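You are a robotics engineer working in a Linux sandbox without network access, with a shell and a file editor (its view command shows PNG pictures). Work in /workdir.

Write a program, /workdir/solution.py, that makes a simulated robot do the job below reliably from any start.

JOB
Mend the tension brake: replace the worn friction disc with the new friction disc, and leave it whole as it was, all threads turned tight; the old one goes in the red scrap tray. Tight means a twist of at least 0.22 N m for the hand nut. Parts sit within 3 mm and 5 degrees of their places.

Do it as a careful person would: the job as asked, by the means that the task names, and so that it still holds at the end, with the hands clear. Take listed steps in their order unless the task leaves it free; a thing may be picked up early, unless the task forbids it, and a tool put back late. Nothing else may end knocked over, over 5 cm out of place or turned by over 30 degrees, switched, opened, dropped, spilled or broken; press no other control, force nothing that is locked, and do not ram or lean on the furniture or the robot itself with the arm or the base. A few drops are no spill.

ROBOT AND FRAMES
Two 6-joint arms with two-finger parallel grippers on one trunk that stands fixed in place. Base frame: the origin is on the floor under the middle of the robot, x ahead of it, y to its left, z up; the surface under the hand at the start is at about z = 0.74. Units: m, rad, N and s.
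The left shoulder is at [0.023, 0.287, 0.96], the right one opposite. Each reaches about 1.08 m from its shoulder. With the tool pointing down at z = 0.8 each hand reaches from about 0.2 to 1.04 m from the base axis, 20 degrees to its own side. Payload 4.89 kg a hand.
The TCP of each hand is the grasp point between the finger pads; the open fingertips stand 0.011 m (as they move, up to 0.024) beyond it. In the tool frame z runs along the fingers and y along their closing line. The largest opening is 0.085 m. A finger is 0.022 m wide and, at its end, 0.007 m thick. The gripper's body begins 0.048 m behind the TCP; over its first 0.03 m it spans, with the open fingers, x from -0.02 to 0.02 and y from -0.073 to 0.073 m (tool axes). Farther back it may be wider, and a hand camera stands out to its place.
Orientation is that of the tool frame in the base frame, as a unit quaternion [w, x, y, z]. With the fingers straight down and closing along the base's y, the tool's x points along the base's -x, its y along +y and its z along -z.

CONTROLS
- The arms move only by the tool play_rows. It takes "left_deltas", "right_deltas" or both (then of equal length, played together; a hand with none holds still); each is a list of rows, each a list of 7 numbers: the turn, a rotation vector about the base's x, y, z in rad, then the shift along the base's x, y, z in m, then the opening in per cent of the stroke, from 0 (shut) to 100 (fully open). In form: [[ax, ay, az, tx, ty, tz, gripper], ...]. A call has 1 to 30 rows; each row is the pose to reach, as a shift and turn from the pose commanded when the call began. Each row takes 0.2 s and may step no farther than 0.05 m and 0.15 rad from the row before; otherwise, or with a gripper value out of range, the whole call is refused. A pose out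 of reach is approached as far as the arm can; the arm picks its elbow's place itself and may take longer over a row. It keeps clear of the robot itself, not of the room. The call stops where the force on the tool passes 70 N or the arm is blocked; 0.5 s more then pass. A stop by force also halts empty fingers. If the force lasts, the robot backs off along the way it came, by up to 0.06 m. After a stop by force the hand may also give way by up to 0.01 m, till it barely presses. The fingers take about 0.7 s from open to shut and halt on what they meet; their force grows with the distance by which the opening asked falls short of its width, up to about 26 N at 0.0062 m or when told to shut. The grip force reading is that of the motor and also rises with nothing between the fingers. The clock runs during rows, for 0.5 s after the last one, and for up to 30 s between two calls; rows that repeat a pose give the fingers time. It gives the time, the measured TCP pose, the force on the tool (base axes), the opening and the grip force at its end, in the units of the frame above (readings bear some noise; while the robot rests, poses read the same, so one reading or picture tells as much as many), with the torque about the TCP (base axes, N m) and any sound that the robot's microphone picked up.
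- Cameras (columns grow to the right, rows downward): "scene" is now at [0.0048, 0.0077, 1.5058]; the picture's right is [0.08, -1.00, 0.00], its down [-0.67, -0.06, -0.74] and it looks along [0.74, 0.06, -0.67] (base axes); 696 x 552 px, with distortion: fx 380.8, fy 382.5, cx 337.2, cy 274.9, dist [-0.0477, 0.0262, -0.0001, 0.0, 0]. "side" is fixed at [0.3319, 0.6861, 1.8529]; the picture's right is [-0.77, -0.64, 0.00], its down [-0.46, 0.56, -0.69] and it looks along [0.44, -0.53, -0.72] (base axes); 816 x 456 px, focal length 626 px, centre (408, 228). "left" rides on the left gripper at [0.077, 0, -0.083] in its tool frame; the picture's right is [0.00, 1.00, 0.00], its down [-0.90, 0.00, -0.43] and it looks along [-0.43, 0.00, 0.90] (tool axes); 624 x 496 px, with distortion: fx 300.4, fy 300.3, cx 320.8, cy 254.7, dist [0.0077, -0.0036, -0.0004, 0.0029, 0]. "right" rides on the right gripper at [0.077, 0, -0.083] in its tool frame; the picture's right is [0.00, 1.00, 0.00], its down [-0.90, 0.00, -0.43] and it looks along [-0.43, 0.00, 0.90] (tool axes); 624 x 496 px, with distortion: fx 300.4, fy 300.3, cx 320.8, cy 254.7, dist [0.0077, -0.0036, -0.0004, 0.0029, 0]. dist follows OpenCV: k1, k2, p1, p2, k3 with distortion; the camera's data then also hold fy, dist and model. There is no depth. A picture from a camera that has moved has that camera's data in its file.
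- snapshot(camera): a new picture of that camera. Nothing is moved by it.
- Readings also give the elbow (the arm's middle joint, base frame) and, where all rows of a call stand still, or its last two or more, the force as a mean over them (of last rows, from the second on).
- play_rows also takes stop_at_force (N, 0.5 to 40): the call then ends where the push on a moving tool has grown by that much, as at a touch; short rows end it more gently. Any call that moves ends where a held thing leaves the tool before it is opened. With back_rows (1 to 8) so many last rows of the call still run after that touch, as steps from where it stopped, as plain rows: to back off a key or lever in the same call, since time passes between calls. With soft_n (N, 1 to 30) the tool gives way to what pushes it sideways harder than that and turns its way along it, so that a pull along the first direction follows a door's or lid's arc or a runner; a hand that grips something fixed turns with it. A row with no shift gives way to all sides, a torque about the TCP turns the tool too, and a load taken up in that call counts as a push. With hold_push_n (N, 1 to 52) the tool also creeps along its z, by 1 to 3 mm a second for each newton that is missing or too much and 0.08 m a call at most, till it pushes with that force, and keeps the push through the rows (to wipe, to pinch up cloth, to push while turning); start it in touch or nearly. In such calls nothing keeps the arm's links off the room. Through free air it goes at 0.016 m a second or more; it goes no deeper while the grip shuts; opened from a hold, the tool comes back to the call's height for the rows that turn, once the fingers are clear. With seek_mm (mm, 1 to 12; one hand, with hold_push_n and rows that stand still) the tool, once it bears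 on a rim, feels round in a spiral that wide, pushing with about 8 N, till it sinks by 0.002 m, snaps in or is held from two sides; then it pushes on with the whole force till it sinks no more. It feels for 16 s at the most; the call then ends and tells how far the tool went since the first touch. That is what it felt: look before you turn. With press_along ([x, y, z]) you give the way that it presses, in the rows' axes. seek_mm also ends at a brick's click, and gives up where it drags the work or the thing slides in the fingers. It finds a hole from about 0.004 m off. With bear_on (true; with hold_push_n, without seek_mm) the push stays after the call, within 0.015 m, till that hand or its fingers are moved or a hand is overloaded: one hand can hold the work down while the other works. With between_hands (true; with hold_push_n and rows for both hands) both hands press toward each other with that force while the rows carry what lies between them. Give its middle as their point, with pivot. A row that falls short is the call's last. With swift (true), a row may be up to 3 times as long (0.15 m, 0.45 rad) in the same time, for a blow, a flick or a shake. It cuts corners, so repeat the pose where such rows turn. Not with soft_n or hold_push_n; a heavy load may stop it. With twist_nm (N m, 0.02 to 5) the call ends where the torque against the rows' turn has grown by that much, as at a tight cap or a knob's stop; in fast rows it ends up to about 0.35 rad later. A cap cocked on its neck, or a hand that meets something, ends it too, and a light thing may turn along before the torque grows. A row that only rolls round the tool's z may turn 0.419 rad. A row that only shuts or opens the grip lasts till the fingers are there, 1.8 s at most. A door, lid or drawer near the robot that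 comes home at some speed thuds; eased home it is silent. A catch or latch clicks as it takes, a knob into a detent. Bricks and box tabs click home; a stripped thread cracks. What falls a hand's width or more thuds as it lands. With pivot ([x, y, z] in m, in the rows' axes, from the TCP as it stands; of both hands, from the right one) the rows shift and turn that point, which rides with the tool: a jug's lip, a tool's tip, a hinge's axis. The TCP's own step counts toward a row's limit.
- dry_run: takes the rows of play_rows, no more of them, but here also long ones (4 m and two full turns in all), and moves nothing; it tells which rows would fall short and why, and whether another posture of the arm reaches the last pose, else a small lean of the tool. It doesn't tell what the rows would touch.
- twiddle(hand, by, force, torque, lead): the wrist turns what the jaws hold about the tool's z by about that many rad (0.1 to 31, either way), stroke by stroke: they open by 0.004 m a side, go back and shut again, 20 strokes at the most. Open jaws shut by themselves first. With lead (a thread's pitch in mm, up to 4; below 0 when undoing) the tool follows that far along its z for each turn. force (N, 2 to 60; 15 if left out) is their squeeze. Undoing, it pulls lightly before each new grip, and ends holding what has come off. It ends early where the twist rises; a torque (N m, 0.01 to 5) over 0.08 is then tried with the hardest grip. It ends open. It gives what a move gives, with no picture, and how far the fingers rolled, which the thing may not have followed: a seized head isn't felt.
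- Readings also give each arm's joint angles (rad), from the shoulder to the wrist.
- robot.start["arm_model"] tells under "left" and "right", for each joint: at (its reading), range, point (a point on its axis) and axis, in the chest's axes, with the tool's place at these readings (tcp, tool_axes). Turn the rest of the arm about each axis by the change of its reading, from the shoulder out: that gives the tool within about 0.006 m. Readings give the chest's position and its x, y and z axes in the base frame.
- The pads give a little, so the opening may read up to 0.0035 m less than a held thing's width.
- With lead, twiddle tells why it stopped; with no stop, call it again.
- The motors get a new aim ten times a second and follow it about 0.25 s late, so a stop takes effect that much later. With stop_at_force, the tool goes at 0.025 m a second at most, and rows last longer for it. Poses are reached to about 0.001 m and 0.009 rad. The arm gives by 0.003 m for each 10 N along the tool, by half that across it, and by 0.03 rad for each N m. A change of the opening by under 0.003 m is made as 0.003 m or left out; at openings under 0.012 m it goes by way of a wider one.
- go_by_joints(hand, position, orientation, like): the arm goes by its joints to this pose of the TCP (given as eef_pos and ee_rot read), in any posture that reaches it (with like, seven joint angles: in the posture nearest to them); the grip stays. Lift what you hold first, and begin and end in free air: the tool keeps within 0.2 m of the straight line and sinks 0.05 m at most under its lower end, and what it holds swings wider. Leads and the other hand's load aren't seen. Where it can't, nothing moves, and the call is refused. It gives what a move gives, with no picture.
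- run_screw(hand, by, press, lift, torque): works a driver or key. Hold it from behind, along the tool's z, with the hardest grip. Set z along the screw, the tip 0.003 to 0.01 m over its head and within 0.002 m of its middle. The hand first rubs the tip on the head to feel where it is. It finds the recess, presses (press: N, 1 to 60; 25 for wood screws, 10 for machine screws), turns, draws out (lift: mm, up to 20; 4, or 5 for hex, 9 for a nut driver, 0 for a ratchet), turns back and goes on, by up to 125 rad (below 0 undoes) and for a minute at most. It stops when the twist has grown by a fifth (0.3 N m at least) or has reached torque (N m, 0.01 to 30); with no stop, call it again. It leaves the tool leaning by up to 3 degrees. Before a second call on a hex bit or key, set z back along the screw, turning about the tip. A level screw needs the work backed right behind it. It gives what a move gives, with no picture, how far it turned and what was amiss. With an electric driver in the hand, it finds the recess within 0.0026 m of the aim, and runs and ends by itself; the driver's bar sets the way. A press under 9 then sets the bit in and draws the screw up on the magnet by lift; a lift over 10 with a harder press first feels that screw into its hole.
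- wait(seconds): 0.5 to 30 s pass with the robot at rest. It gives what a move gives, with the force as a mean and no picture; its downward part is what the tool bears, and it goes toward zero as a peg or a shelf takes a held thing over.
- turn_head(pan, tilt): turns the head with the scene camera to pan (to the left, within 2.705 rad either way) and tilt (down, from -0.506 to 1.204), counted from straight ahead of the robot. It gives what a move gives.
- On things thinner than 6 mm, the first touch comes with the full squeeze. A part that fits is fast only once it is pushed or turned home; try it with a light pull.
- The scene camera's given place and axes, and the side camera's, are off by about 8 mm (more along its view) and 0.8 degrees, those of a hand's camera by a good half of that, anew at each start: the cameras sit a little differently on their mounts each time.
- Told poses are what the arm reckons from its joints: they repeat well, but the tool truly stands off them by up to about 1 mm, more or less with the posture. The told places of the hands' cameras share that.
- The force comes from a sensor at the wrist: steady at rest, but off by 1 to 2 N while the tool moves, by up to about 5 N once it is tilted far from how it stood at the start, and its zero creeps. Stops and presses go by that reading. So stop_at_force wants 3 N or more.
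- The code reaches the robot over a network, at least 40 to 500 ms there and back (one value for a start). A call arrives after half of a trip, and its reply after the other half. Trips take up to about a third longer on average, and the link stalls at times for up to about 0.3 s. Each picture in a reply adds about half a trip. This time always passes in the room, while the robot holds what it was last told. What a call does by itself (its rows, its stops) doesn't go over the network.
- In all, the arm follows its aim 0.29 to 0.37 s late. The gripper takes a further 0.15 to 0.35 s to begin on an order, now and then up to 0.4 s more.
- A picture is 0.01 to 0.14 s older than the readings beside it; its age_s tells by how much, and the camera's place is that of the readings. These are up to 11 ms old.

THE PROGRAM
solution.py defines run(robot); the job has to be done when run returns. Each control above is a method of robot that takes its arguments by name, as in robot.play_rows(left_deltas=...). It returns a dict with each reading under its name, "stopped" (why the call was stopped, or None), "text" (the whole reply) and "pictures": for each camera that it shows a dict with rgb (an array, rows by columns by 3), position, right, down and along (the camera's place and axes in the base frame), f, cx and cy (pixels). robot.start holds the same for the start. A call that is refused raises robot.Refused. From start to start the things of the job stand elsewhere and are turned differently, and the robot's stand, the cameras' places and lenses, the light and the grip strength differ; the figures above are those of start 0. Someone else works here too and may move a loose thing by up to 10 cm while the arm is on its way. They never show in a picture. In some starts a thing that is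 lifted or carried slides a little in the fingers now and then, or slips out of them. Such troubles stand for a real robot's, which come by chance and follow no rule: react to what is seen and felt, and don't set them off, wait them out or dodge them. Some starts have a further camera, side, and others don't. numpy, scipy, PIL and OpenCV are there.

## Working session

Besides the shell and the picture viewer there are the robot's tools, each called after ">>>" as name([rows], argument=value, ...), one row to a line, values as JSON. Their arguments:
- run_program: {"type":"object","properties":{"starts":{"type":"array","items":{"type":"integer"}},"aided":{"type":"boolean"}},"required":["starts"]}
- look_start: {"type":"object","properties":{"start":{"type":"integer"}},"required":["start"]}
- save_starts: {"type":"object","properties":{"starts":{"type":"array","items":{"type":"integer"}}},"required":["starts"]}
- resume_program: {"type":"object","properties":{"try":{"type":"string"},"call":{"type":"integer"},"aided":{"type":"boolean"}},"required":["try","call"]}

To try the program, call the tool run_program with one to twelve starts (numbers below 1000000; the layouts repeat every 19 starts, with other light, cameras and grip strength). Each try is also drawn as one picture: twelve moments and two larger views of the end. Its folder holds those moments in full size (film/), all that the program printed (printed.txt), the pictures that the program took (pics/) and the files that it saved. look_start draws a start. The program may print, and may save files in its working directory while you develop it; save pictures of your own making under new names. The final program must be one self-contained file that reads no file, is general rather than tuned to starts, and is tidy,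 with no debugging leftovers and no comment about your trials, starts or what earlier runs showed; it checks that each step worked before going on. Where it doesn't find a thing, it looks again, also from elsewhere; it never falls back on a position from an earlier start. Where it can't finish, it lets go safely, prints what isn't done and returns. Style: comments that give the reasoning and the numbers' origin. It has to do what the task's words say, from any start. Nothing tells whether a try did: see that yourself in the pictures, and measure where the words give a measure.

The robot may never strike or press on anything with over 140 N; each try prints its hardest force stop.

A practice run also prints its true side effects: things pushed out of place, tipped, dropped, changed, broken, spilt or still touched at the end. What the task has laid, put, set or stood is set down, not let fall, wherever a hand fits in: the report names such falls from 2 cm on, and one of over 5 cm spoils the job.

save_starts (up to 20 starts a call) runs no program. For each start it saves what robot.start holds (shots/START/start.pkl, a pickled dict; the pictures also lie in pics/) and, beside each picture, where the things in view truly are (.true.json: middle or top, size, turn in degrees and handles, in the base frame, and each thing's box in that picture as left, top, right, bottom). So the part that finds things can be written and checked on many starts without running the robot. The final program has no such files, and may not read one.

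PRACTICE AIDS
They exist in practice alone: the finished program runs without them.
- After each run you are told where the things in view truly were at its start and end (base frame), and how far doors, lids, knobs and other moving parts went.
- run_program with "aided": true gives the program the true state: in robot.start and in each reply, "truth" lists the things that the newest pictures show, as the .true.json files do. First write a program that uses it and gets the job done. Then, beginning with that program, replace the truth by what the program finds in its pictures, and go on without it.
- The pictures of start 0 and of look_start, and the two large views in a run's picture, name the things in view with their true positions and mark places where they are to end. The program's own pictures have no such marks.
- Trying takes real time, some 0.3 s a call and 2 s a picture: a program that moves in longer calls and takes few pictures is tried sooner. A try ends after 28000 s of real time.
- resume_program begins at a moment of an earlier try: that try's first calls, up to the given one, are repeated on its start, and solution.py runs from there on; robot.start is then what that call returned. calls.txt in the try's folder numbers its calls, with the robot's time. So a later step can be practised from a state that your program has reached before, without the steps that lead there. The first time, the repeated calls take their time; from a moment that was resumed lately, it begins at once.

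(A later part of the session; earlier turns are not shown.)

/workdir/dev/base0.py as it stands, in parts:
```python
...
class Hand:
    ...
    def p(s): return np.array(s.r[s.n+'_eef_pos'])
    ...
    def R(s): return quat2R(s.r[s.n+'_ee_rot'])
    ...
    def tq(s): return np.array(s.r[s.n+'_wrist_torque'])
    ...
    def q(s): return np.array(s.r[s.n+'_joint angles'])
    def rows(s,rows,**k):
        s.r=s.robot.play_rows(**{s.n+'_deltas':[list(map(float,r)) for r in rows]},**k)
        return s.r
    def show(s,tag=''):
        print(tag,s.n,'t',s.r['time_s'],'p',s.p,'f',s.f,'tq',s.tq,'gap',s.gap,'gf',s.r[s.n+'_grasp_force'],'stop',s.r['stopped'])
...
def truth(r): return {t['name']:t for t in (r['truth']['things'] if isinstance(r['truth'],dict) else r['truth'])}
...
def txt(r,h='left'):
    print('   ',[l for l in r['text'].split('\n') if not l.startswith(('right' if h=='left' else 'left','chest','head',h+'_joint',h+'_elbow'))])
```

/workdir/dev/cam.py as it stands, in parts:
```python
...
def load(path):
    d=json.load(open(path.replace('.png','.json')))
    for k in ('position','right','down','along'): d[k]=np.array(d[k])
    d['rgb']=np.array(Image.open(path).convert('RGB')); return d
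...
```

```bash
cd /workdir; cat > dev/data.py <<'E'
import pickle, numpy as np, cv2, glob
def loadlog(d):
    L=pickle.load(open(d+'/log.pkl','rb'))
    for e in L:
        c=e['pic']; c['rgb']=cv2.imdecode(c['rgb'],1)
        for k in ('position','right','down','along'): c[k]=np.array(c[k])
    return L
STARTS=[0,1,2,3,4,5,6,7,9,10,11,12]
E
python -c "
from dev.data import *
L=loadlog('runs/009_start0')
for i,e in enumerate(L): print(i,e['tag'],e['cam'],e['p'],e['gap'])
print({k:v for k,v in L[1]['pic'].items() if k!='rgb'})
for k,v in L[1]['truth'].items(): print(v)
"
```

```text
0 scene scene [0.5409 0.1455 1.1659] 0.0852
1 survey left [ 0.7197 -0.0499  1.0295] 0.0852
2 calib left [ 0.7799 -0.0501  0.9592] 0.0852
3 calib left [ 0.7799 -0.0502  0.9594] 0.0852
4 calib left [ 0.7797 -0.0504  0.9597] 0.0852
5 calib left [ 0.7796 -0.0505  0.9594] 0.0852
6 calib left [ 0.6945 -0.0498  0.9401] 0.0852
7 before hand nut left [ 0.7799 -0.0497  0.9401] 0.0593
8 gripped hand nut left [ 0.7797 -0.0504  0.9057] 0.0413
9 lifted hand nut left [ 0.7801 -0.0493  0.9332] 0.0413
10 lowered hand nut left [0.54   0.1499 0.7758] 0.0413
11 released hand nut left [0.5403 0.1498 0.7689] 0.0571
12 parked hand nut left [0.5399 0.15   0.8689] 0.0571
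13 before thrust collar left [ 0.78   -0.0501  0.9403] 0.0523
14 gripped thrust collar left [ 0.7798 -0.0499  0.8928] 0.0341
15 lifted thrust collar left [ 0.7797 -0.0497  0.926 ] 0.0341
16 lowered thrust collar left [0.5399 0.0506 0.7736] 0.0341
17 released thrust collar left [0.5395 0.0502 0.7657] 0.0504
18 parked thrust collar left [0.5394 0.0505 0.8655] 0.0504
19 before brake spring left [ 0.7801 -0.0496  0.94  ] 0.0403
20 gripped brake spring left [ 0.7799 -0.0497  0.8675] 0.0221
21 lifted brake spring left [ 0.78   -0.0498  0.9325] 0.0221
22 lowered brake spring left [ 0.54   -0.0496  0.7797] 0.0221
23 released brake spring left [ 0.5402 -0.0497  0.7725] 0.0379
24 parked brake spring left [ 0.5399 -0.0496  0.8722] 0.0379
25 before pressure plate left [ 0.7801 -0.0502  0.9397] 0.048
26 gripped pressure plate left [ 0.7798 -0.0501  0.8523] 0.03
27 lifted pressure plate left [ 0.7802 -0.05    0.9332] 0.03
28 lowered pressure plate left [ 0.6302 -0.1098  0.7813] 0.03
29 released pressure plate left [ 0.6299 -0.1098  0.7735] 0.0463
30 parked pressure plate left [ 0.6298 -0.1095  0.8728] 0.0463
31 before brake drum left [ 0.7423 -0.0497  0.867 ] 0.0535
32 gripped brake drum left [ 0.7738 -0.05    0.8289] 0.0379
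33 lifted brake drum left [ 0.7744 -0.0493  0.9399] 0.0379
34 lowered brake drum left [0.6239 0.0808 0.7876] 0.0379
35 released brake drum left [0.6246 0.0803 0.7801] 0.0547
36 parked brake drum left [0.6239 0.0803 0.88  ] 0.0547
37 scene scene [0.4996 0.5006 1.0496] 0.0545
38 before worn friction disc right [ 0.7455 -0.0505  0.8328] 0.0713
39 gripped worn friction disc right [ 0.778  -0.0497  0.7948] 0.0557
40 lifted worn friction disc right [ 0.7779 -0.0497  0.9142] 0.0557
41 tray right [ 0.8092 -0.3502  0.9304] 0.0557
42 lowered worn friction disc right [ 0.8684 -0.3501  0.773 ] 0.0557
43 released worn friction disc right [ 0.8682 -0.35    0.7679] 0.0727
44 parked worn friction disc right [ 0.8687 -0.3501  0.8673] 0.0727
45 scene scene [0.4996 0.5006 1.0496] 0.0545
46 over new friction disc left [0.872  0.2383 0.8662] 0.0744
47 at new friction disc left [0.9017 0.2383 0.7755] 0.0744
48 gripped new friction disc left [0.9017 0.2383 0.7758] 0.0557
49 aim new friction disc left [ 0.7781 -0.0499  0.919 ] 0.0557
50 done new friction disc left [ 0.7397 -0.0509  0.8372] 0.0713
51 over brake drum left [0.5953 0.0804 0.87  ] 0.0559
52 at brake drum left [0.6255 0.0802 0.78  ] 0.0559
53 gripped brake drum left [0.6255 0.0801 0.7802] 0.0379
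54 aim brake drum left [ 0.7737 -0.0503  0.9444] 0.0379
55 done brake drum left [ 0.7363 -0.0498  0.8718] 0.0535
56 over pressure plate left [ 0.63   -0.1086  0.843 ] 0.0487
57 at pressure plate left [ 0.63   -0.1091  0.7736] 0.0487
58 gripped pressure plate left [ 0.6298 -0.109   0.7735] 0.03
59 aim pressure plate left [ 0.7796 -0.0497  0.9386] 0.03
60 done pressure plate left [ 0.7793 -0.05    0.9404] 0.0456
61 over brake spring left [ 0.5402 -0.0496  0.8424] 0.0403
62 at brake spring left [ 0.5399 -0.0499  0.7722] 0.0403
63 over brake spring left [ 0.599  -0.103   0.8421] 0.0403
64 at brake spring left [ 0.5989 -0.1028  0.7719] 0.0403
65 gripped brake spring left [ 0.5989 -0.1028  0.7721] 0.0221
66 aim brake spring left [ 0.7796 -0.0496  0.9374] 0.0221
67 done brake spring left [ 0.7799 -0.0498  0.9402] 0.0372
68 over thrust collar left [0.5401 0.0502 0.8347] 0.0521
69 at thrust collar left [0.5399 0.0501 0.7655] 0.0521
70 gripped thrust collar left [0.5399 0.0501 0.7656] 0.0341
71 aim thrust collar left [ 0.7797 -0.0502  0.9302] 0.0341
72 done thrust collar left [ 0.7798 -0.0503  0.9399] 0.0492
73 over hand nut left [0.541  0.1501 0.8372] 0.0593
74 at hand nut left [0.541  0.1501 0.7681] 0.0593
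75 gripped hand nut left [0.541  0.15   0.7672] 0.0413
76 aim hand nut left [ 0.7797 -0.0499  0.9322] 0.0413
77 done hand nut left [ 0.7795 -0.0506  0.9677] 0.0653
78 scene scene [0.4993 0.4998 1.0499] 0.0653
{'position': array([ 0.6433, -0.0507,  1.1125]), 'right': array([ 7.0e-04,  1.0e+00, -1.5e-03]), 'down': array([9.030e-01, 1.000e-04, 4.296e-01]), 'along': array([ 0.4296, -0.0017, -0.903 ]), 'f': 300.4, 'cx': 320.8, 'cy': 254.7, 'fy': 300.3, 'dist': array([ 0.0077, -0.0036, -0.0004,  0.0029,  0.    ]), 'model': 'radial', 'age_s': 0.026}
{'name': 'new friction disc', 'centre': [0.903, 0.238, 0.766], 'size': [0.056, 0.056, 0.009], 'yaw': 31.0, 'tilt': 0, 'foot_top_z': [0.762, 0.771]}
{'name': 'brake drum', 'centre': [0.78, -0.05, 0.804], 'size': [0.084, 0.084, 0.03], 'yaw': -90.0, 'tilt': 0, 'foot_top_z': [0.789, 0.819]}
{'name': 'pressure plate', 'centre': [0.78, -0.074, 0.827], 'size': [0.098, 0.05, 0.016], 'yaw': -90.0, 'tilt': 0, 'foot_top_z': [0.819, 0.835]}
{'name': 'brake spring', 'centre': [0.78, -0.05, 0.851], 'size': [0.022, 0.022, 0.032], 'yaw': -90.0, 'tilt': 0, 'foot_top_z': [0.835, 0.867]}
{'name': 'thrust collar', 'centre': [0.78, -0.05, 0.872], 'size': [0.034, 0.034, 0.011], 'yaw': -90.0, 'tilt': 0, 'foot_top_z': [0.867, 0.878]}
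{'name': 'hand nut', 'centre': [0.78, -0.05, 0.889], 'size': [0.041, 0.041, 0.022], 'yaw': -90.0, 'tilt': 0, 'foot_top_z': [0.878, 0.9]}
{'name': 'red scrap tray', 'top': [0.87, -0.35, 0.745], 'size': [0.138, 0.108], 'yaw': -90.0}
{'name': 'scrap tray', 'centre': [0.87, -0.35, 0.757], 'size': [0.15, 0.12, 0.035], 'yaw': -90.0, 'tilt': 0, 'foot_top_z': [0.74, 0.775]}
{'name': 'leaflet', 'centre': [1.098, 0.061, 0.873], 'size': [0.42, 0.193, 0.265], 'yaw': -91.0, 'tilt': 0, 'foot_top_z': [0.74, 1.005]}
{'name': 'disc peg', 'centre': [0.903, 0.238, 0.758], 'size': [0.07, 0.07, 0.036], 'yaw': -59.0, 'tilt': 0, 'foot_top_z': [0.74, 0.776]}
```

```bash
cd /workdir; cat > dev/show.py <<'E'
import sys; sys.path.insert(0,'/workdir')
from dev.data import *
# show.py out cols scale run:idx[,idx..] ...
out,cols,sc=sys.argv[1],int(sys.argv[2]),float(sys.argv[3]); ims=[]
for a in sys.argv[4:]:
    r,ids=a.split(':'); L=loadlog('runs/'+r)
    for i in ids.split(','):
        for j in ([int(i)] if i.lstrip('-').isdigit() else [k for k,e in enumerate(L) if e['tag']==i.replace('_',' ')][:1]):
            im=cv2.resize(L[j]['pic']['rgb'],None,fx=sc,fy=sc,interpolation=cv2.INTER_AREA if sc<1 else cv2.INTER_CUBIC)
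            cv2.putText(im,f"{r} {j} {L[j]['tag']}",(3,12),0,0.4,(255,255,0)); ims.append(im)
w=max(i.shape[1] for i in ims);h=max(i.shape[0] for i in ims)
M=np.zeros((h*((len(ims)+cols-1)//cols),w*cols,3),np.uint8)
for k,i in enumerate(ims): M[h*(k//cols):h*(k//cols)+i.shape[0],w*(k%cols):w*(k%cols)+i.shape[1]]=i
cv2.imwrite(out,M[...,::-1])
E
python dev/show.py v/a.png 3 1 009_start0:1,2,3,6,13,19,25,31,38
```

```text
(no output)
```

View /workdir/v/a.png

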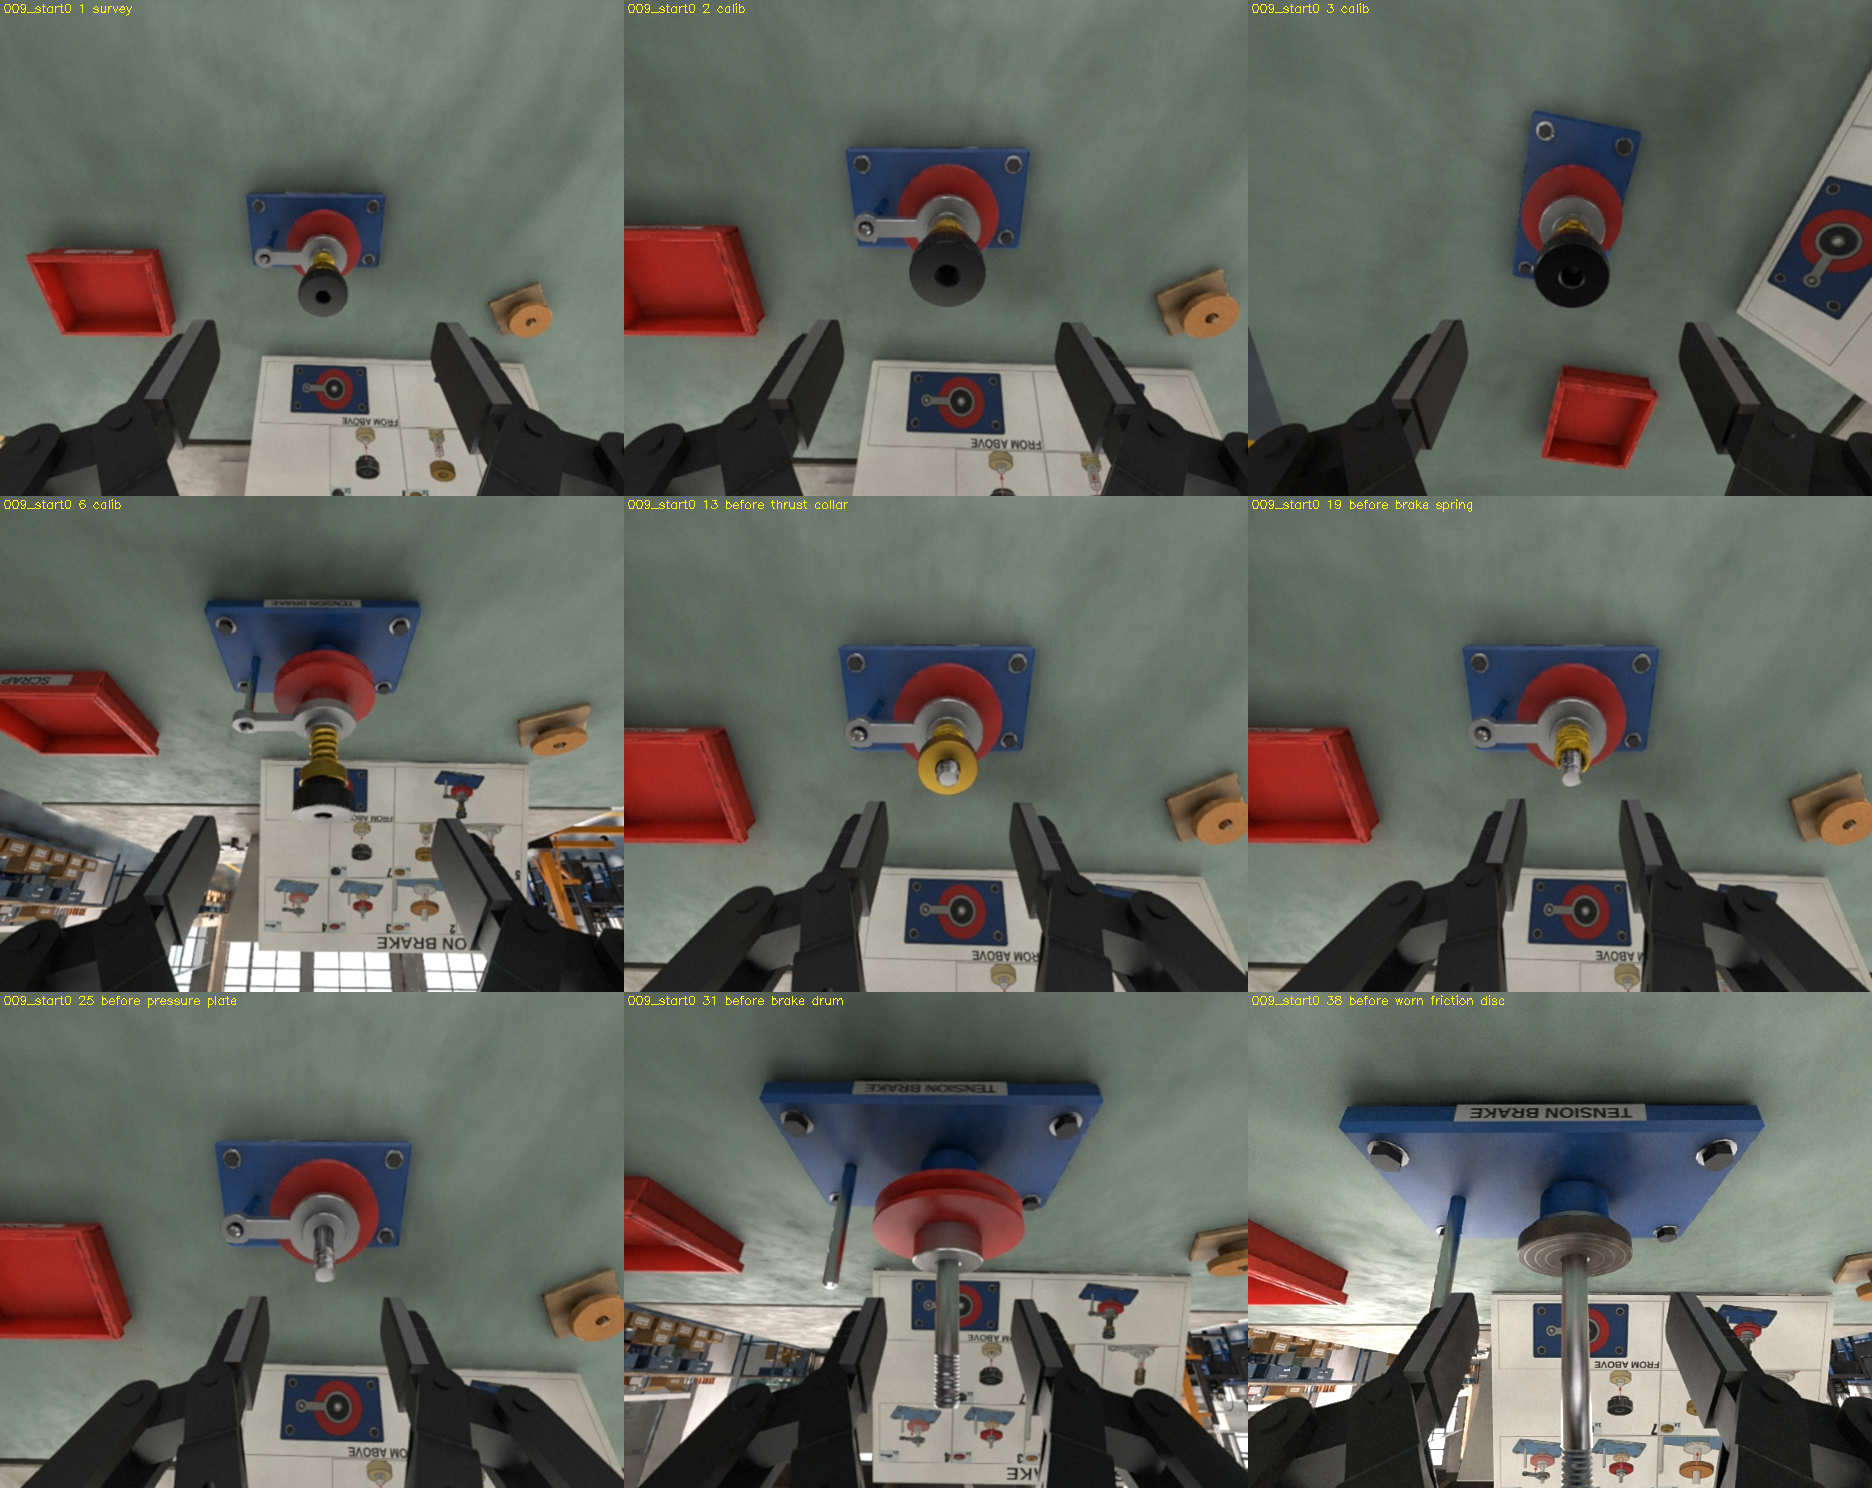

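```bash
cd /workdir; python dev/show.py v/a.png 4 0.8 009_start0:46,47,48,49,51,52,54,55,56,57,59,61,64,66,68,69,71,73,74,76
```

```text
(no output)
```

View /workdir/v/a.png

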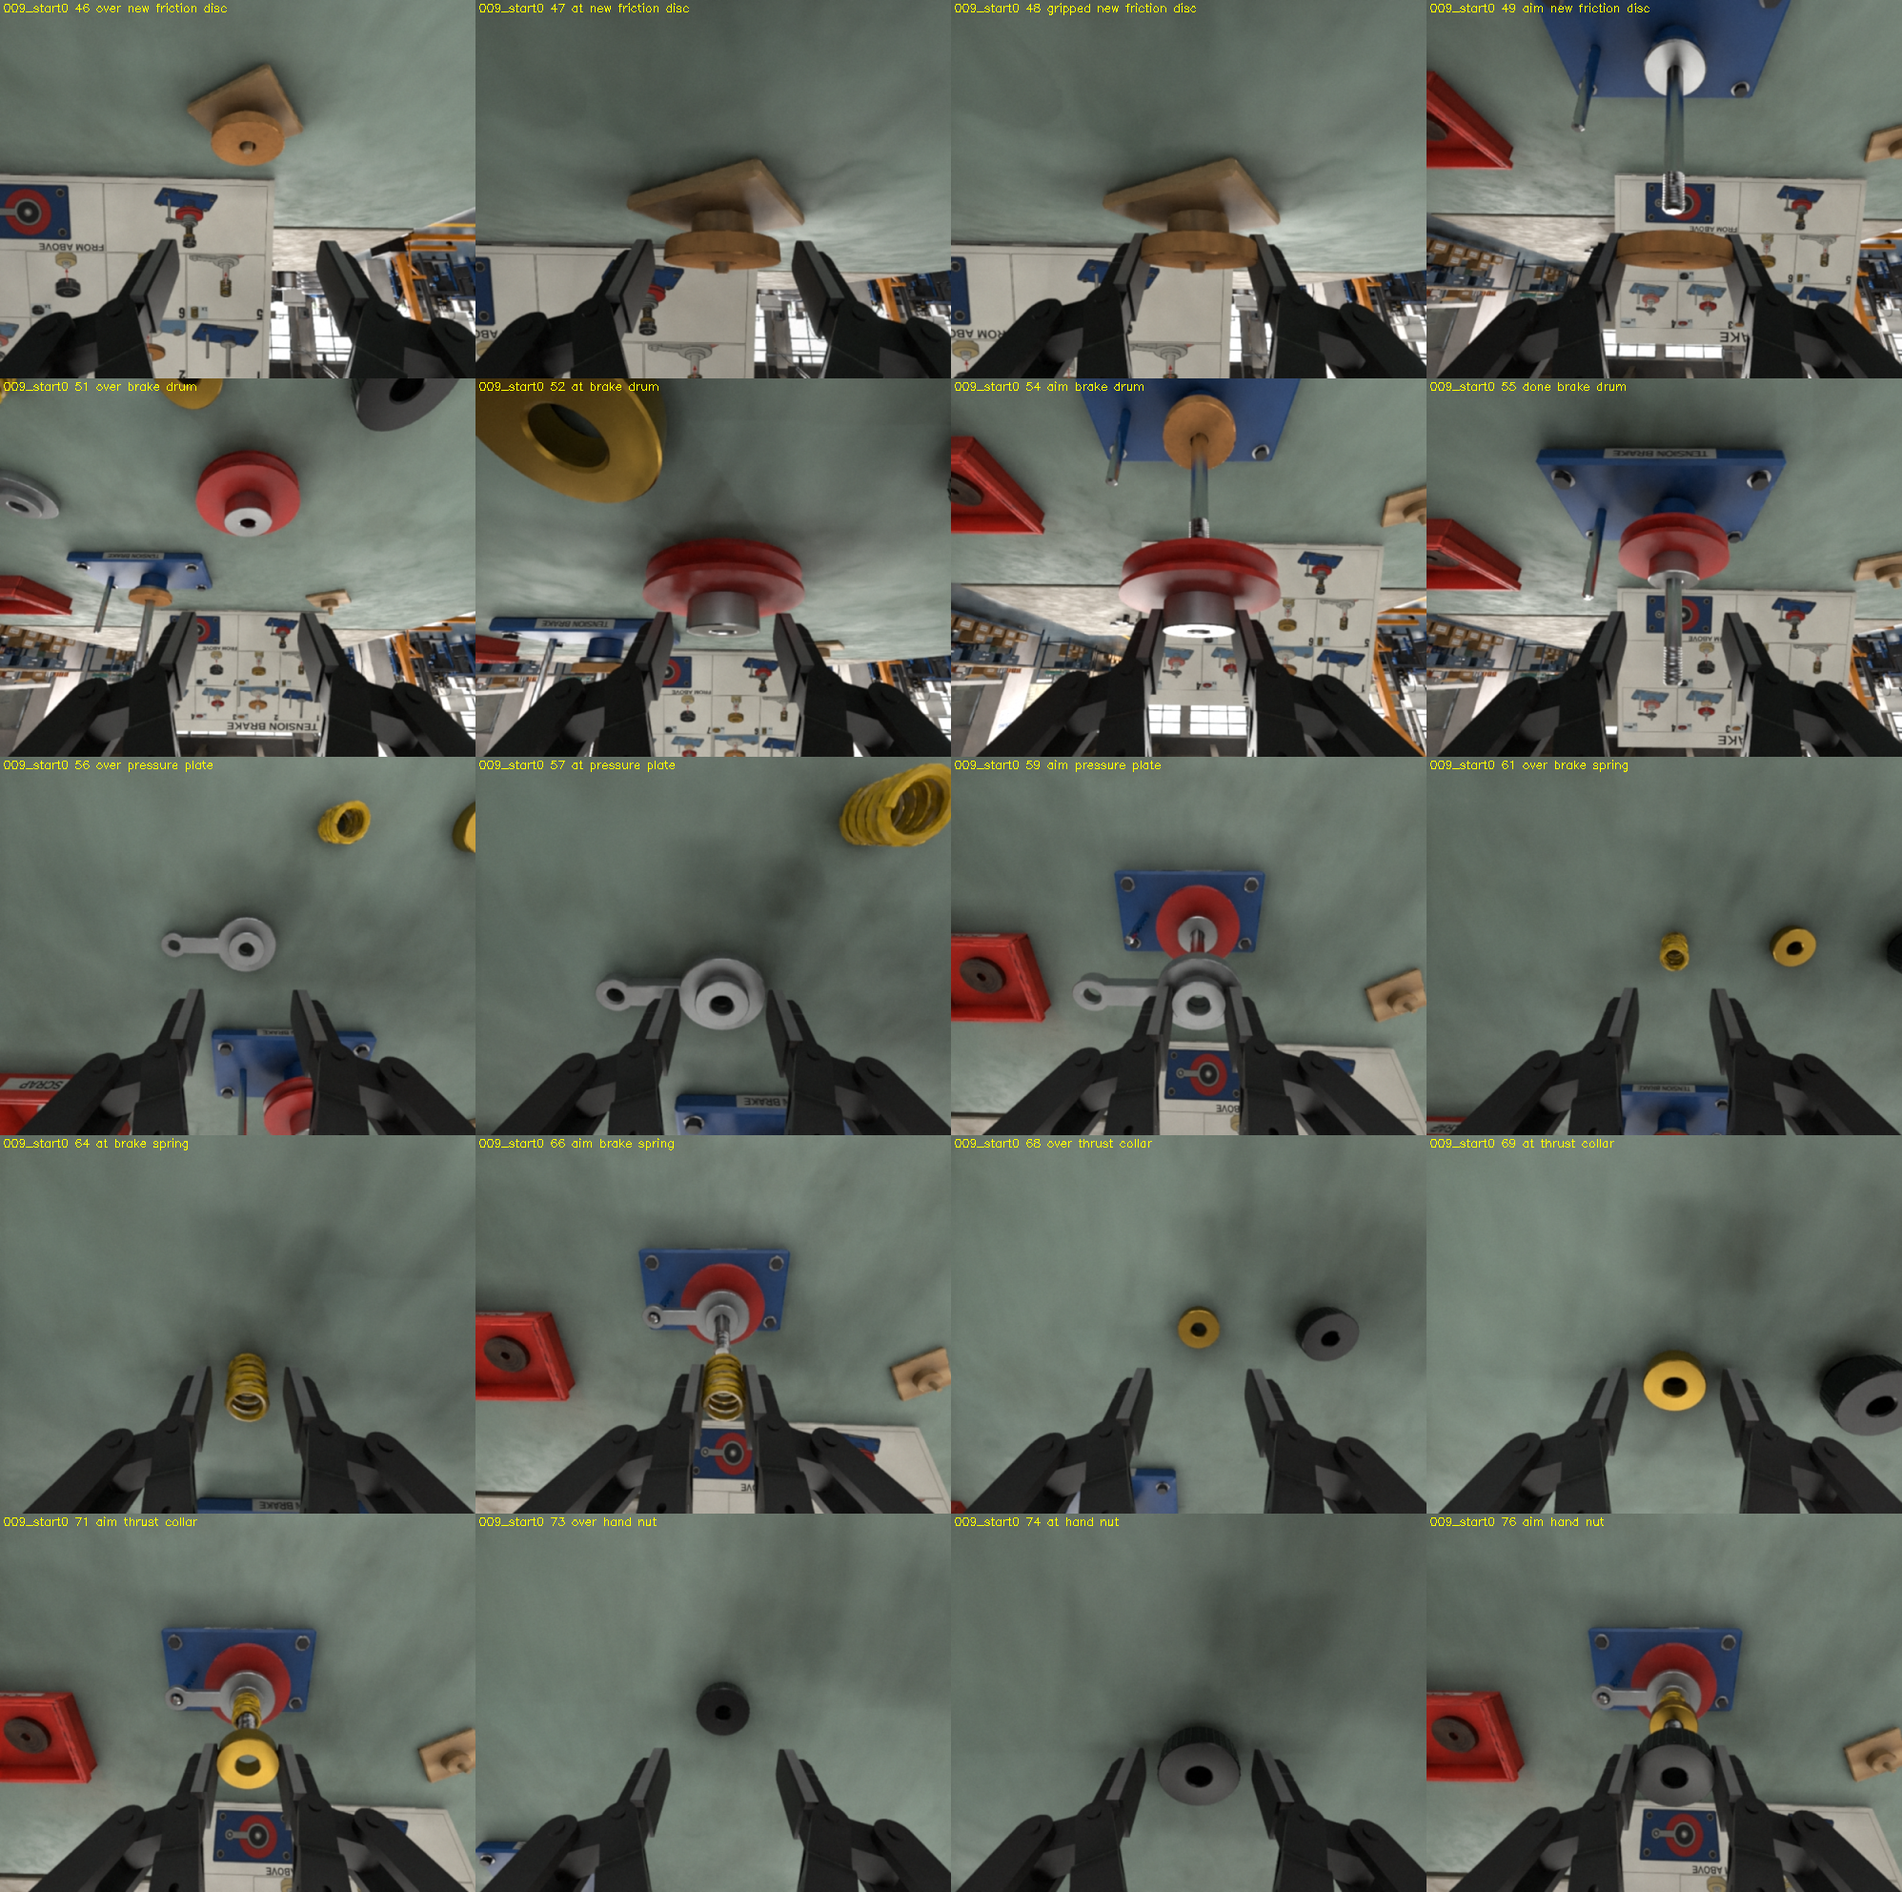

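```bash
cd /workdir; cat > dev/e8.py <<'E'
def run(robot):
    L=Hand(robot,'left')
    L.r=robot.wait(seconds=0.5)
    def show(tag):
        r=robot.snapshot(camera='left') if False else L.r
        t=truth(r).get('hand nut',{})
        print(tag,'t',L.r['time_s'],'p',(L.p*1e3).round(1),'f',L.f,'tq',L.tq,'gap',L.gap,'q6',L.q[-1],t.get('centre'),t.get('yaw'),t.get('tilt'),(L.r['stopped'] or '')[:80])
    print(L.r["left joints allow a turn about the tool's z of"])
    def roll(a,g,n=None,**k):
        n=n or int(np.ceil(abs(a)/0.4)); ax=-L.R[:,2]
        L.rows([[*(ax*a*(i+1)/n),0,0,0,g] for i in range(n)],**k)
    c=L.p.copy(); R0=L.R
    show('start')
    L.rows([[0,0,0,0,0,0,62]]); show('open')
    roll(-np.pi,62); show('back')
    for i in range(7):
        L.rows([[0,0,0,0,0,0,0]]); show('shut')
        z=L.p[2]
        roll(2*np.pi,0,hold_push_n=3,press_along=[0,0,1],twist_nm=1.2); show('turn')
        if L.p[2]-z>0.005: break
        L.rows([[0,0,0,0,0,0,62]]); 
        roll(-2*np.pi,62); show('back')
E
cat dev/base0.py dev/e8.py > solution.py
```

```text
(no output)
```

>>> resume_program(try="009_start7", call=20, aided=true)

```text
start 7: the program crashed; ended at 39 s after 1 calls; force stops 0; side effects: tb nut is still touched; picture: runs/010_start7/film.png
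truly, at the start (base frame, m): new friction disc middle [0.902, 0.291, 0.766], turned -14.0 degrees; brake drum middle [0.83, 0.15, 0.804], turned -90.0 degrees; pressure plate middle [0.83, 0.126, 0.827], turned -90.0 degrees; brake spring middle [0.83, 0.15, 0.851], turned -90.0 degrees; thrust collar middle [0.83, 0.15, 0.872], turned -90.0 degrees; hand nut middle [0.83, 0.15, 0.889], turned -90.0 degrees; red scrap tray top [0.92, -0.15, 0.745], turned -90.0 degrees
truly, at the end (base frame, m): new friction disc middle [0.902, 0.291, 0.766], turned -14.0 degrees; brake drum middle [0.83, 0.15, 0.804], turned -90.0 degrees; pressure plate middle [0.83, 0.126, 0.827], turned -90.0 degrees; brake spring middle [0.83, 0.15, 0.851], turned -90.0 degrees; thrust collar middle [0.83, 0.15, 0.872], turned -90.0 degrees; hand nut middle [0.83, 0.15, 0.889], turned -90.0 degrees; red scrap tray top [0.92, -0.15, 0.745], turned -90.0 degrees; disc peg middle [0.902, 0.291, 0.758], turned -104.0 degrees; leaflet middle [1.133, 0.189, 0.873], turned -95.0 degrees; scrap tray middle [0.92, -0.15, 0.757], turned -90.0 degrees
Traceback (most recent call last):
  File "solution.py", line 70, in run
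    print(L.r["left joints allow a turn about the tool's z of"])
          ~~~^^^^^^^^^^^^^^^^^^^^^^^^^^^^^^^^^^^^^^^^^^^^^^^^^^
KeyError: "left joints allow a turn about the tool's z of"
```

```bash
cd /workdir; sed -i "s/^    print(L.r\[\"left joints allow.*/    print([k for k in L.r]); print(robot.start['arm_model']['left'] if 'arm_model' in robot.start else None)/" dev/e8.py; cat dev/base0.py dev/e8.py > solution.py; python -c "
import pickle
s=pickle.load(open('shots/0/start.pkl','rb')); print(s['arm_model']['left']); print(list(s))"
```

```text
{'at': [0.27349, 0.10856, 0.00017, 1.39783, 1.50587, 1.5694, 0.27262], 'range': [[-2.96706, 2.96706], [-1.65806, 1.95477], [0.0, 0.0], [0.03491, 2.86234], [-1.15192, 4.76475], [-2.96706, 2.96706], [-3.05433, 3.05433]], 'point': [[0.06, 0.42, 0.0], [0.0227, 0.2871, 0.0], [0.0227, 0.2871, 0.0], [0.1024, 0.4008, 0.4225], [0.4791, 0.2951, 0.4477], [0.4448, 0.1729, 0.4477], [0.541, 0.1457, 0.3477]], 'axis': [[0.0, 0.0, -1.0], [0.2702, 0.9628, 0.0], [0.0, 0.0, 0.0], [0.2702, 0.9628, 0.0], [-0.2702, -0.9628, 0.0], [0.9628, -0.2702, -0.0005], [0.0009, 0.0012, 1.0]], 'slides': [False, False, False, False, False, False, False], 'tcp': [0.5408, 0.1456, 0.2056], 'tool_axes': [[-1.0, 0.001, 0.0009], [0.001, 1.0, -0.0012], [-0.0009, -0.0012, -1.0]]}
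['stopped', 'text', 'time_s', 'left_eef_pos', 'left_ee_rot', 'left_contact_force', 'left_wrist_torque', 'left_finger_gap', 'left_grasp_force', 'left_joint angles', 'left_elbow', 'right_eef_pos', 'right_ee_rot', 'right_contact_force', 'right_wrist_torque', 'right_finger_gap', 'right_grasp_force', 'right_joint angles', 'right_elbow', 'chest position', 'chest axes', 'head pan, tilt', 'pictures', 'arm_model']
```

>>> resume_program(try="009_start7", call=20, aided=true)

```text
start 7: the program ran to its end; ended at 117 s after 25 calls; force stops 0; side effects: none; picture: runs/011_start7/film.png
truly, at the start (base frame, m): new friction disc middle [0.902, 0.291, 0.766], turned -14.0 degrees; brake drum middle [0.83, 0.15, 0.804], turned -90.0 degrees; pressure plate middle [0.83, 0.126, 0.827], turned -90.0 degrees; brake spring middle [0.83, 0.15, 0.851], turned -90.0 degrees; thrust collar middle [0.83, 0.15, 0.872], turned -90.0 degrees; hand nut middle [0.83, 0.15, 0.889], turned -90.0 degrees; red scrap tray top [0.92, -0.15, 0.745], turned -90.0 degrees
truly, at the end (base frame, m): new friction disc middle [0.902, 0.291, 0.766], turned -14.0 degrees; brake drum middle [0.83, 0.15, 0.804], turned -90.0 degrees; pressure plate middle [0.83, 0.126, 0.827], turned -90.0 degrees; brake spring middle [0.83, 0.15, 0.851], turned -90.0 degrees; thrust collar middle [0.83, 0.15, 0.872], turned -90.0 degrees; hand nut middle [0.83, 0.15, 0.897], turned 85.0 degrees; red scrap tray top [0.92, -0.15, 0.745], turned -90.0 degrees; disc peg middle [0.902, 0.291, 0.758], turned -104.0 degrees; leaflet middle [1.133, 0.189, 0.873], turned -95.0 degrees; scrap tray middle [0.92, -0.15, 0.757], turned -90.0 degrees
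4, -1.0]]}
start t 38.4 p [829.5 150.1 905.4] f [-0.6  2.2  1. ] tq [-0.55  0.11  0.11] gap 0.0413 q6 0.175 [0.83, 0.15, 0.889] -90.0 0 
open t 40.1 p [829.5 150.2 905.4] f [0.3 0.3 0.3] tq [-0.05  0.06  0.  ] gap 0.0532 q6 0.173 [0.83, 0.15, 0.889] -90.0 0 
back t 42.7 p [830.1 150.3 905.5] f [ 0.4 -0.1  0. ] tq [0.03 0.04 0.  ] gap 0.0532 q6 -2.971 [0.83, 0.15, 0.889] -90.0 0 
shut t 45.3 p [830.1 150.3 905.5] f [0.3 0.9 0.2] tq [-0.62  0.09  0.14] gap 0.0413 q6 -2.969 [0.83, 0.15, 0.889] -90.0 0 
turn t 50.0 p [830.  150.  906.9] f [ 0.6 -2.9 -2.2] tq [ 0.28  0.03 -0.03] gap 0.0413 q6 3.061 [0.83, 0.15, 0.891] -104.0 0 
back t 56.1 p [829.4 148.2 908.2] f [ 0.2 -0.1  0. ] tq [0.01 0.03 0.02] gap 0.0532 q6 -3.063 [0.83, 0.15, 0.891] -104.0 0 
shut t 58.4 p [829.7 149.9 908.9] f [-2.4  5.   2.4] tq [-0.01 -0.03 -0.02] gap 0.0408 q6 -3.061 [0.83, 0.15, 0.891] -104.0 0 
turn t 63.2 p [829.7 150.  910.7] f [-1.   2.9 -2.2] tq [ 0.16  0.01 -0.03] gap 0.0408 q6 3.056 [0.83, 0.15, 0.892] -114.0 0 
back t 69.6 p [828.9 146.4 911.6] f [0.1 0.  0.1] tq [0.   0.01 0.01] gap 0.0528 q6 -3.06 [0.83, 0.15, 0.892] -114.0 0 
shut t 71.9 p [829.3 149.9 912.6] f [-0.3  9.2  2.1] tq [ 0.18  0.09 -0.01] gap 0.0413 q6 -3.058 [0.83, 0.15, 0.892] -114.0 0 
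turn t 76.7 p [829.4 150.1 914. ] f [ 0.5  7.7 -1.6] tq [-0.21  0.21 -0.04] gap 0.0413 q6 3.056 [0.83, 0.15, 0.894] -124.0 0 
back t 83.5 p [828.8 144.5 915.5] f [0.  0.1 0.4] tq [-0.01 -0.01  0.01] gap 0.0528 q6 -3.061 [0.83, 0.15, 0.894] -124.0 0 
shut t 85.8 p [829.4 149.7 917.4] f [-1.8 14.2  4.9] tq [0.1  0.08 0.02] gap 0.0413 q6 -3.058 [0.83, 0.15, 0.894] -124.0 0 
turn t 90.5 p [829.6 149.9 919. ] f [ 1.  12.9 -2.6] tq [-0.26  0.19  0.04] gap 0.0408 q6 3.056 [0.83, 0.15, 0.896] -132.0 0 
back t 96.7 p [828.6 143.6 920.2] f [-1.3  3.4  0.1] tq [0.   0.02 0.06] gap 0.0532 q6 -3.063 [0.83, 0.15, 0.896] -141.0 0 
shut t 99.3 p [829.7 149.3 922.6] f [ 0.1 17.3  4.7] tq [ 0.68 -0.04 -0.01] gap 0.0413 q6 -3.067 [0.83, 0.15, 0.896] -143.0 0 
turn t 104.0 p [830.1 149.7 923.5] f [ 1.5 13.  -3.2] tq [ 0.22  0.14 -0.04] gap 0.0413 q6 3.047 [0.83, 0.15, 0.897] -153.0 0 
back t 110.4 p [828.  140.6 927.1] f [-1.   1.9  2.8] tq [0.12 0.01 0.05] gap 0.0532 q6 -3.063 [0.83, 0.15, 0.897] 84.0 0 
shut t 112.3 p [827.4 137.6 931.5] f [-2.6 -4.6 10.5] tq [-0.2   0.13  0.05] gap 0.0 q6 -3.06 [0.83, 0.15, 0.897] 81.0 0 
turn t 117.0 p [828.7 141.  955. ] f [-0.6 -0.3 -0.1] tq [ 0.06 -0.07  0.  ] gap 0.0 q6 3.063 [0.83, 0.15, 0.897] 85.0 0
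```

```bash
cd /workdir; cat > dev/e8.py <<'E'
def run(robot):
    L=Hand(robot,'left')
    L.r=robot.wait(seconds=0.5)
    def show(tag):
        t=truth(L.r).get('hand nut',{})
        print(tag,'t',L.r['time_s'],'p',(L.p*1e3).round(1),'f',L.f,'tq',L.tq,'q6',L.q[-1],t.get('centre'),t.get('yaw'),t.get('tilt'),(L.r['stopped'] or '')[:180])
    def rolls(a,g):
        n=int(np.ceil(abs(a)/0.4)); return [[0,0,a*(i+1)/n,0,0,0,g] for i in range(n)]
    z0=L.p[2]; turned=0; q=L.q[-1]
    L.rows([[0,0,0,0,0,0,62]]+rolls(-2.8-q,62)); 
    for i in range(9):
        dz=z0+turned*0.00175/2/np.pi-L.p[2]
        L.rows([[0,0,0,0,0,dz,62],[0,0,0,0,0,dz,0]]); show('shut')
        z=L.p[2]; q=L.q[-1]
        L.rows(rolls(5.6,0),hold_push_n=3,press_along=[0,0,1],twist_nm=1.2); show('turn'); turned+=L.q[-1]-q
        if L.p[2]-z>0.005 or L.r['stopped']: break
        L.rows([[0,0,0,0,0,0,62]]+rolls(-5.6,62)); 
    print(turned); txt(L.r)
E
cat dev/base0.py dev/e8.py > solution.py
```

```text
(no output)
```

>>> resume_program(try="009_start7", call=20, aided=true)

```text
start 7: the program ran to its end; ended at 117 s after 22 calls; force stops 0; side effects: tb nut is still touched; picture: runs/012_start7/film.png
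truly, at the start (base frame, m): new friction disc middle [0.902, 0.291, 0.766], turned -14.0 degrees; brake drum middle [0.83, 0.15, 0.804], turned -90.0 degrees; pressure plate middle [0.83, 0.126, 0.827], turned -90.0 degrees; brake spring middle [0.83, 0.15, 0.851], turned -90.0 degrees; thrust collar middle [0.83, 0.15, 0.872], turned -90.0 degrees; hand nut middle [0.83, 0.15, 0.889], turned -90.0 degrees; red scrap tray top [0.92, -0.15, 0.745], turned -90.0 degrees
truly, at the end (base frame, m): new friction disc middle [0.902, 0.291, 0.766], turned -14.0 degrees; brake drum middle [0.83, 0.15, 0.804], turned -90.0 degrees; pressure plate middle [0.83, 0.126, 0.827], turned -90.0 degrees; brake spring middle [0.83, 0.15, 0.851], turned -90.0 degrees; thrust collar middle [0.83, 0.15, 0.872], turned -90.0 degrees; hand nut middle [0.83, 0.15, 0.911], turned -5.0 degrees; red scrap tray top [0.92, -0.15, 0.745], turned -90.0 degrees; disc peg middle [0.902, 0.291, 0.758], turned -104.0 degrees; leaflet middle [1.133, 0.189, 0.873], turned -95.0 degrees; scrap tray middle [0.92, -0.15, 0.757], turned -90.0 degrees
shut t 44.4 p [830.2 150.3 905. ] f [ 1.1 -3.2  0.1] tq [ 0.59 -0.03 -0.16] q6 -2.803 [0.83, 0.15, 0.889] -90.0 0 
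turn t 48.7 p [830.2 150.  906.6] f [ 0.   1.9 -2.1] tq [-0.17  0.08 -0.04] q6 2.798 [0.83, 0.15, 0.89] -129.0 0 
shut t 55.9 p [830.3 150.  907.4] f [0.1 0.  2.3] tq [ 0.05  0.03 -0.02] q6 -2.798 [0.83, 0.15, 0.89] -129.0 0 
turn t 60.2 p [830.2 150.  909.2] f [ 0.1  0.1 -2.6] tq [ 0.01  0.02 -0.02] q6 2.8 [0.83, 0.15, 0.892] -168.0 0 
shut t 67.2 p [830.5 150.  908.1] f [ 0.  -0.1  0.1] tq [ 0.03 -0.01  0.  ] q6 -2.803 [0.83, 0.15, 0.892] -168.0 0 
turn t 71.5 p [830.4 149.8 909.6] f [-0.5  0.2 -2.8] tq [-0.02 -0.04 -0.01] q6 2.8 [0.83, 0.15, 0.894] 153.0 0 
shut t 78.5 p [830.1 150.2 910.6] f [-0.3  0.2  2.7] tq [ 0.02 -0.03  0.02] q6 -2.801 [0.83, 0.15, 0.894] 153.0 0 
turn t 82.8 p [830.2 149.9 912.1] f [-0.2  0.2 -0.9] tq [ 0.04  0.04 -0.02] q6 2.798 [0.83, 0.15, 0.895] 113.0 0 
shut t 90.1 p [830.3 150.1 911.7] f [ 0.1 -0.4  0. ] tq [0.08 0.01 0.01] q6 -2.805 [0.83, 0.15, 0.895] 113.0 0 
turn t 94.4 p [830.3 149.9 913.4] f [-0.2  0.1 -2.8] tq [ 0.03  0.04 -0.02] q6 2.798 [0.83, 0.15, 0.897] 74.0 0 
shut t 101.4 p [830.3 150.  913.2] f [3.6 0.3 0.1] tq [ 0.04  0.   -0.01] q6 -2.803 [0.83, 0.15, 0.897] 74.0 0 
turn t 105.7 p [830.2 149.7 916.3] f [ 0.4  0.  -0.6] tq [0.01 0.05 0.  ] q6 2.796 [0.83, 0.15, 0.899] 35.0 0 
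shut t 112.7 p [830.3 149.9 914.3] f [0.1 0.  0.3] tq [ 0.04 -0.01  0.01] q6 -2.801 [0.83, 0.15, 0.898] 34.0 0 
turn t 117.0 p [830.1 150.3 926.5] f [ 0.1 -0.1 -0.6] tq [0.04 0.02 0.  ] q6 2.796 [0.83, 0.15, 0.911] -5.0 0 
39.199999999999996
    ['time_s: 117.0', 'left_eef_pos: [0.8301, 0.1503, 0.9265]', 'left_ee_rot: [0.001, 0.967, -0.257, 0.0]', 'left_contact_force: [0.1, -0.1, -0.6]', 'left_wrist_torque: [0.04, 0.02, 0.0]', 'left_finger_gap: 0.0413', 'left_grasp_force: 38.8', "left joints allow a turn about the tool's z of: [5.76, -0.175]"]
```

```bash
cd /workdir; tail -3 runs/012_start7/calls.txt; cat > dev/e9.py <<'E'
def run(robot):
    L=Hand(robot,'left')
    L.r=robot.wait(seconds=0.5)
    def show(tag):
        t=truth(L.r).get('hand nut',{})
        print(tag,'t',L.r['time_s'],'z',(L.p*1e3).round(1)[2],'f',L.f,'tq',L.tq[2],'q6',L.q[-1],t.get('centre',[0]*3)[2],t.get('yaw'),t.get('tilt'),(L.r['stopped'] or '')[:180])
    def rolls(a,g,s=0.4):
        n=int(np.ceil(abs(a)/s)); return [[0,0,a*(i+1)/n,0,0,0,g] for i in range(n)]
    L.rows([[0,0,0,0,0,-0.008,0]]); L.rows([[0,0,0,0,0,0,0]]*5,hold_push_n=5); show('touch')
    turned=0; z0=L.p[2]
    for i in range(9):
        q=L.q[-1]
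        L.rows(rolls(-2.8-q,0),hold_push_n=4,twist_nm=0.15); turned+=q-L.q[-1]; show('turn %.1f'%turned)
        if L.r['stopped']: break
        z=L.p[2]
        L.rows([[0,0,0,0,0,0,62]]+rolls(5.6,62)); dz=z+0.0008-L.p[2]
        L.rows([[0,0,0,0,0,dz,62],[0,0,0,0,0,dz,0]])
    txt(L.r)
    for i in range(10):
        L.rows([[0,0,-0.06,0,0,0,0]]*2); show('slow')
        if abs(L.tq[2])>0.45: break
E
cat dev/base0.py dev/e9.py > solution.py
```

```text
40 110.2 s play_rows
41 112.7 s play_rows
42 117.0 s play_rows
```

>>> resume_program(try="012_start7", call=42, aided=true)

```text
start 7: the program ran to its end; ended at 188 s after 21 calls; force stops 0; side effects: tb nut is still touched; picture: runs/013_start7/film.png
truly, at the start (base frame, m): new friction disc middle [0.902, 0.291, 0.766], turned -14.0 degrees; brake drum middle [0.83, 0.15, 0.804], turned -90.0 degrees; pressure plate middle [0.83, 0.126, 0.827], turned -90.0 degrees; brake spring middle [0.83, 0.15, 0.851], turned -90.0 degrees; thrust collar middle [0.83, 0.15, 0.872], turned -90.0 degrees; hand nut middle [0.83, 0.15, 0.889], turned -90.0 degrees; red scrap tray top [0.92, -0.15, 0.745], turned -90.0 degrees
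truly, at the end (base frame, m): new friction disc middle [0.902, 0.291, 0.766], turned -14.0 degrees; brake drum middle [0.83, 0.15, 0.804], turned -90.0 degrees; pressure plate middle [0.83, 0.126, 0.827], turned -90.0 degrees; brake spring middle [0.83, 0.15, 0.851], turned -90.0 degrees; thrust collar middle [0.83, 0.15, 0.872], turned -90.0 degrees; hand nut middle [0.83, 0.15, 0.889], turned -95.0 degrees; red scrap tray top [0.92, -0.15, 0.745], turned -90.0 degrees; disc peg middle [0.902, 0.291, 0.758], turned -104.0 degrees; leaflet middle [1.133, 0.189, 0.873], turned -95.0 degrees; scrap tray middle [0.92, -0.15, 0.757], turned -90.0 degrees
touch t 121.7 z 914.1 f [-1.   0.5  5.8] tq 0.01 q6 2.794 0.898 -5.0 0 
turn 5.6 t 126.0 z 912.9 f [ 0.7 -0.8  2.5] tq 0.06 q6 -2.801 0.896 35.0 0 
turn 11.2 t 137.1 z 912.6 f [-0.1  0.2  3.8] tq 0.03 q6 -2.798 0.895 74.0 0 
turn 16.8 t 149.2 z 912.3 f [-0.1  0.2  3. ] tq 0.04 q6 -2.8 0.893 112.0 0 
turn 22.4 t 161.1 z 912.1 f [-0.3  0.4  3.8] tq 0.07 q6 -2.796 0.892 152.0 0 
turn 28.0 t 173.1 z 911.2 f [-0.4  0.2  4. ] tq 0.05 q6 -2.8 0.89 -169.0 0 
turn 32.9 t 184.6 z 910.5 f [0.1 0.  0.1] tq -0.32 q6 -2.126 0.889 -90.0 0 stopped in row 14 (left hand): the torque grew by the amount asked; the commanded pose is now the measured one
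    ['time_s: 184.6', 'left_eef_pos: [0.8301, 0.1501, 0.9105]', 'left_ee_rot: [0.0, 0.912, 0.41, 0.001]', 'left_contact_force: [0.1, 0.0, 0.1]', 'left_wrist_torque: [-0.13, -0.04, -0.32]', 'left_finger_gap: 0.0413', 'left_grasp_force: 39.8', "left joints allow a turn about the tool's z of: [0.873, -5.061]", 'stopped in row 14 (left hand): the torque grew by the amount asked; the commanded pose is now the measured one']
slow t 186.1 z 910.4 f [-0.1 -0.1  0.3] tq 0.41 q6 -2.157 0.889 -92.0 0 
slow t 187.6 z 910.4 f [-2.   0.7  1.7] tq 0.54 q6 -2.21 0.889 -95.0 0
```

```bash
cd /workdir; python - <<'E'
from dev.data import *
for s in STARTS:
    L=loadlog(f'runs/009_start{s}'); t=L[-1]['truth'].get('hand nut'); print(s,L[-1]['tag'],t and (t['yaw'],t['centre'][2]),end='; ')
L=loadlog('runs/009_start0')
def crop(i,b,sc): 
    im=L[i]['pic']['rgb'][b[1]:b[3],b[0]:b[2]]; im=(255*(im/255.)**0.7).astype(np.uint8); return cv2.resize(im,None,fx=sc,fy=sc,interpolation=cv2.INTER_CUBIC)
ims=[crop(6,(220,130,420,330),3),crop(52,(210,180,450,360),2.5),crop(57,(145,220,395,400),2.4),crop(74,(225,230,425,410),3),crop(38,(230,170,430,350),3),crop(47,(190,190,450,370),2.3)]
M=np.zeros((1200,1800,3),np.uint8)
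for k,i in enumerate(ims): i=i[:600,:600]; M[600*(k//3):600*(k//3)+i.shape[0],600*(k%3):600*(k%3)+i.shape[1]]=i
cv2.imwrite('v/a.png',M[...,::-1])
E
```

```text
0 scene (-163.0, 0.889); 1 scene (171.0, 0.889); 2 scene (20.0, 0.889); 3 scene (-157.0, 0.889); 4 aftermath (-87.0, 0.751); 5 scene (148.0, 0.889); 6 scene (-163.0, 0.889); 7 aftermath (91.0, 0.898); 9 scene (-57.0, 0.889); 10 scene (41.0, 0.889); 11 aftermath (-177.0, 0.898); 12 scene (-18.0, 0.889); 
```

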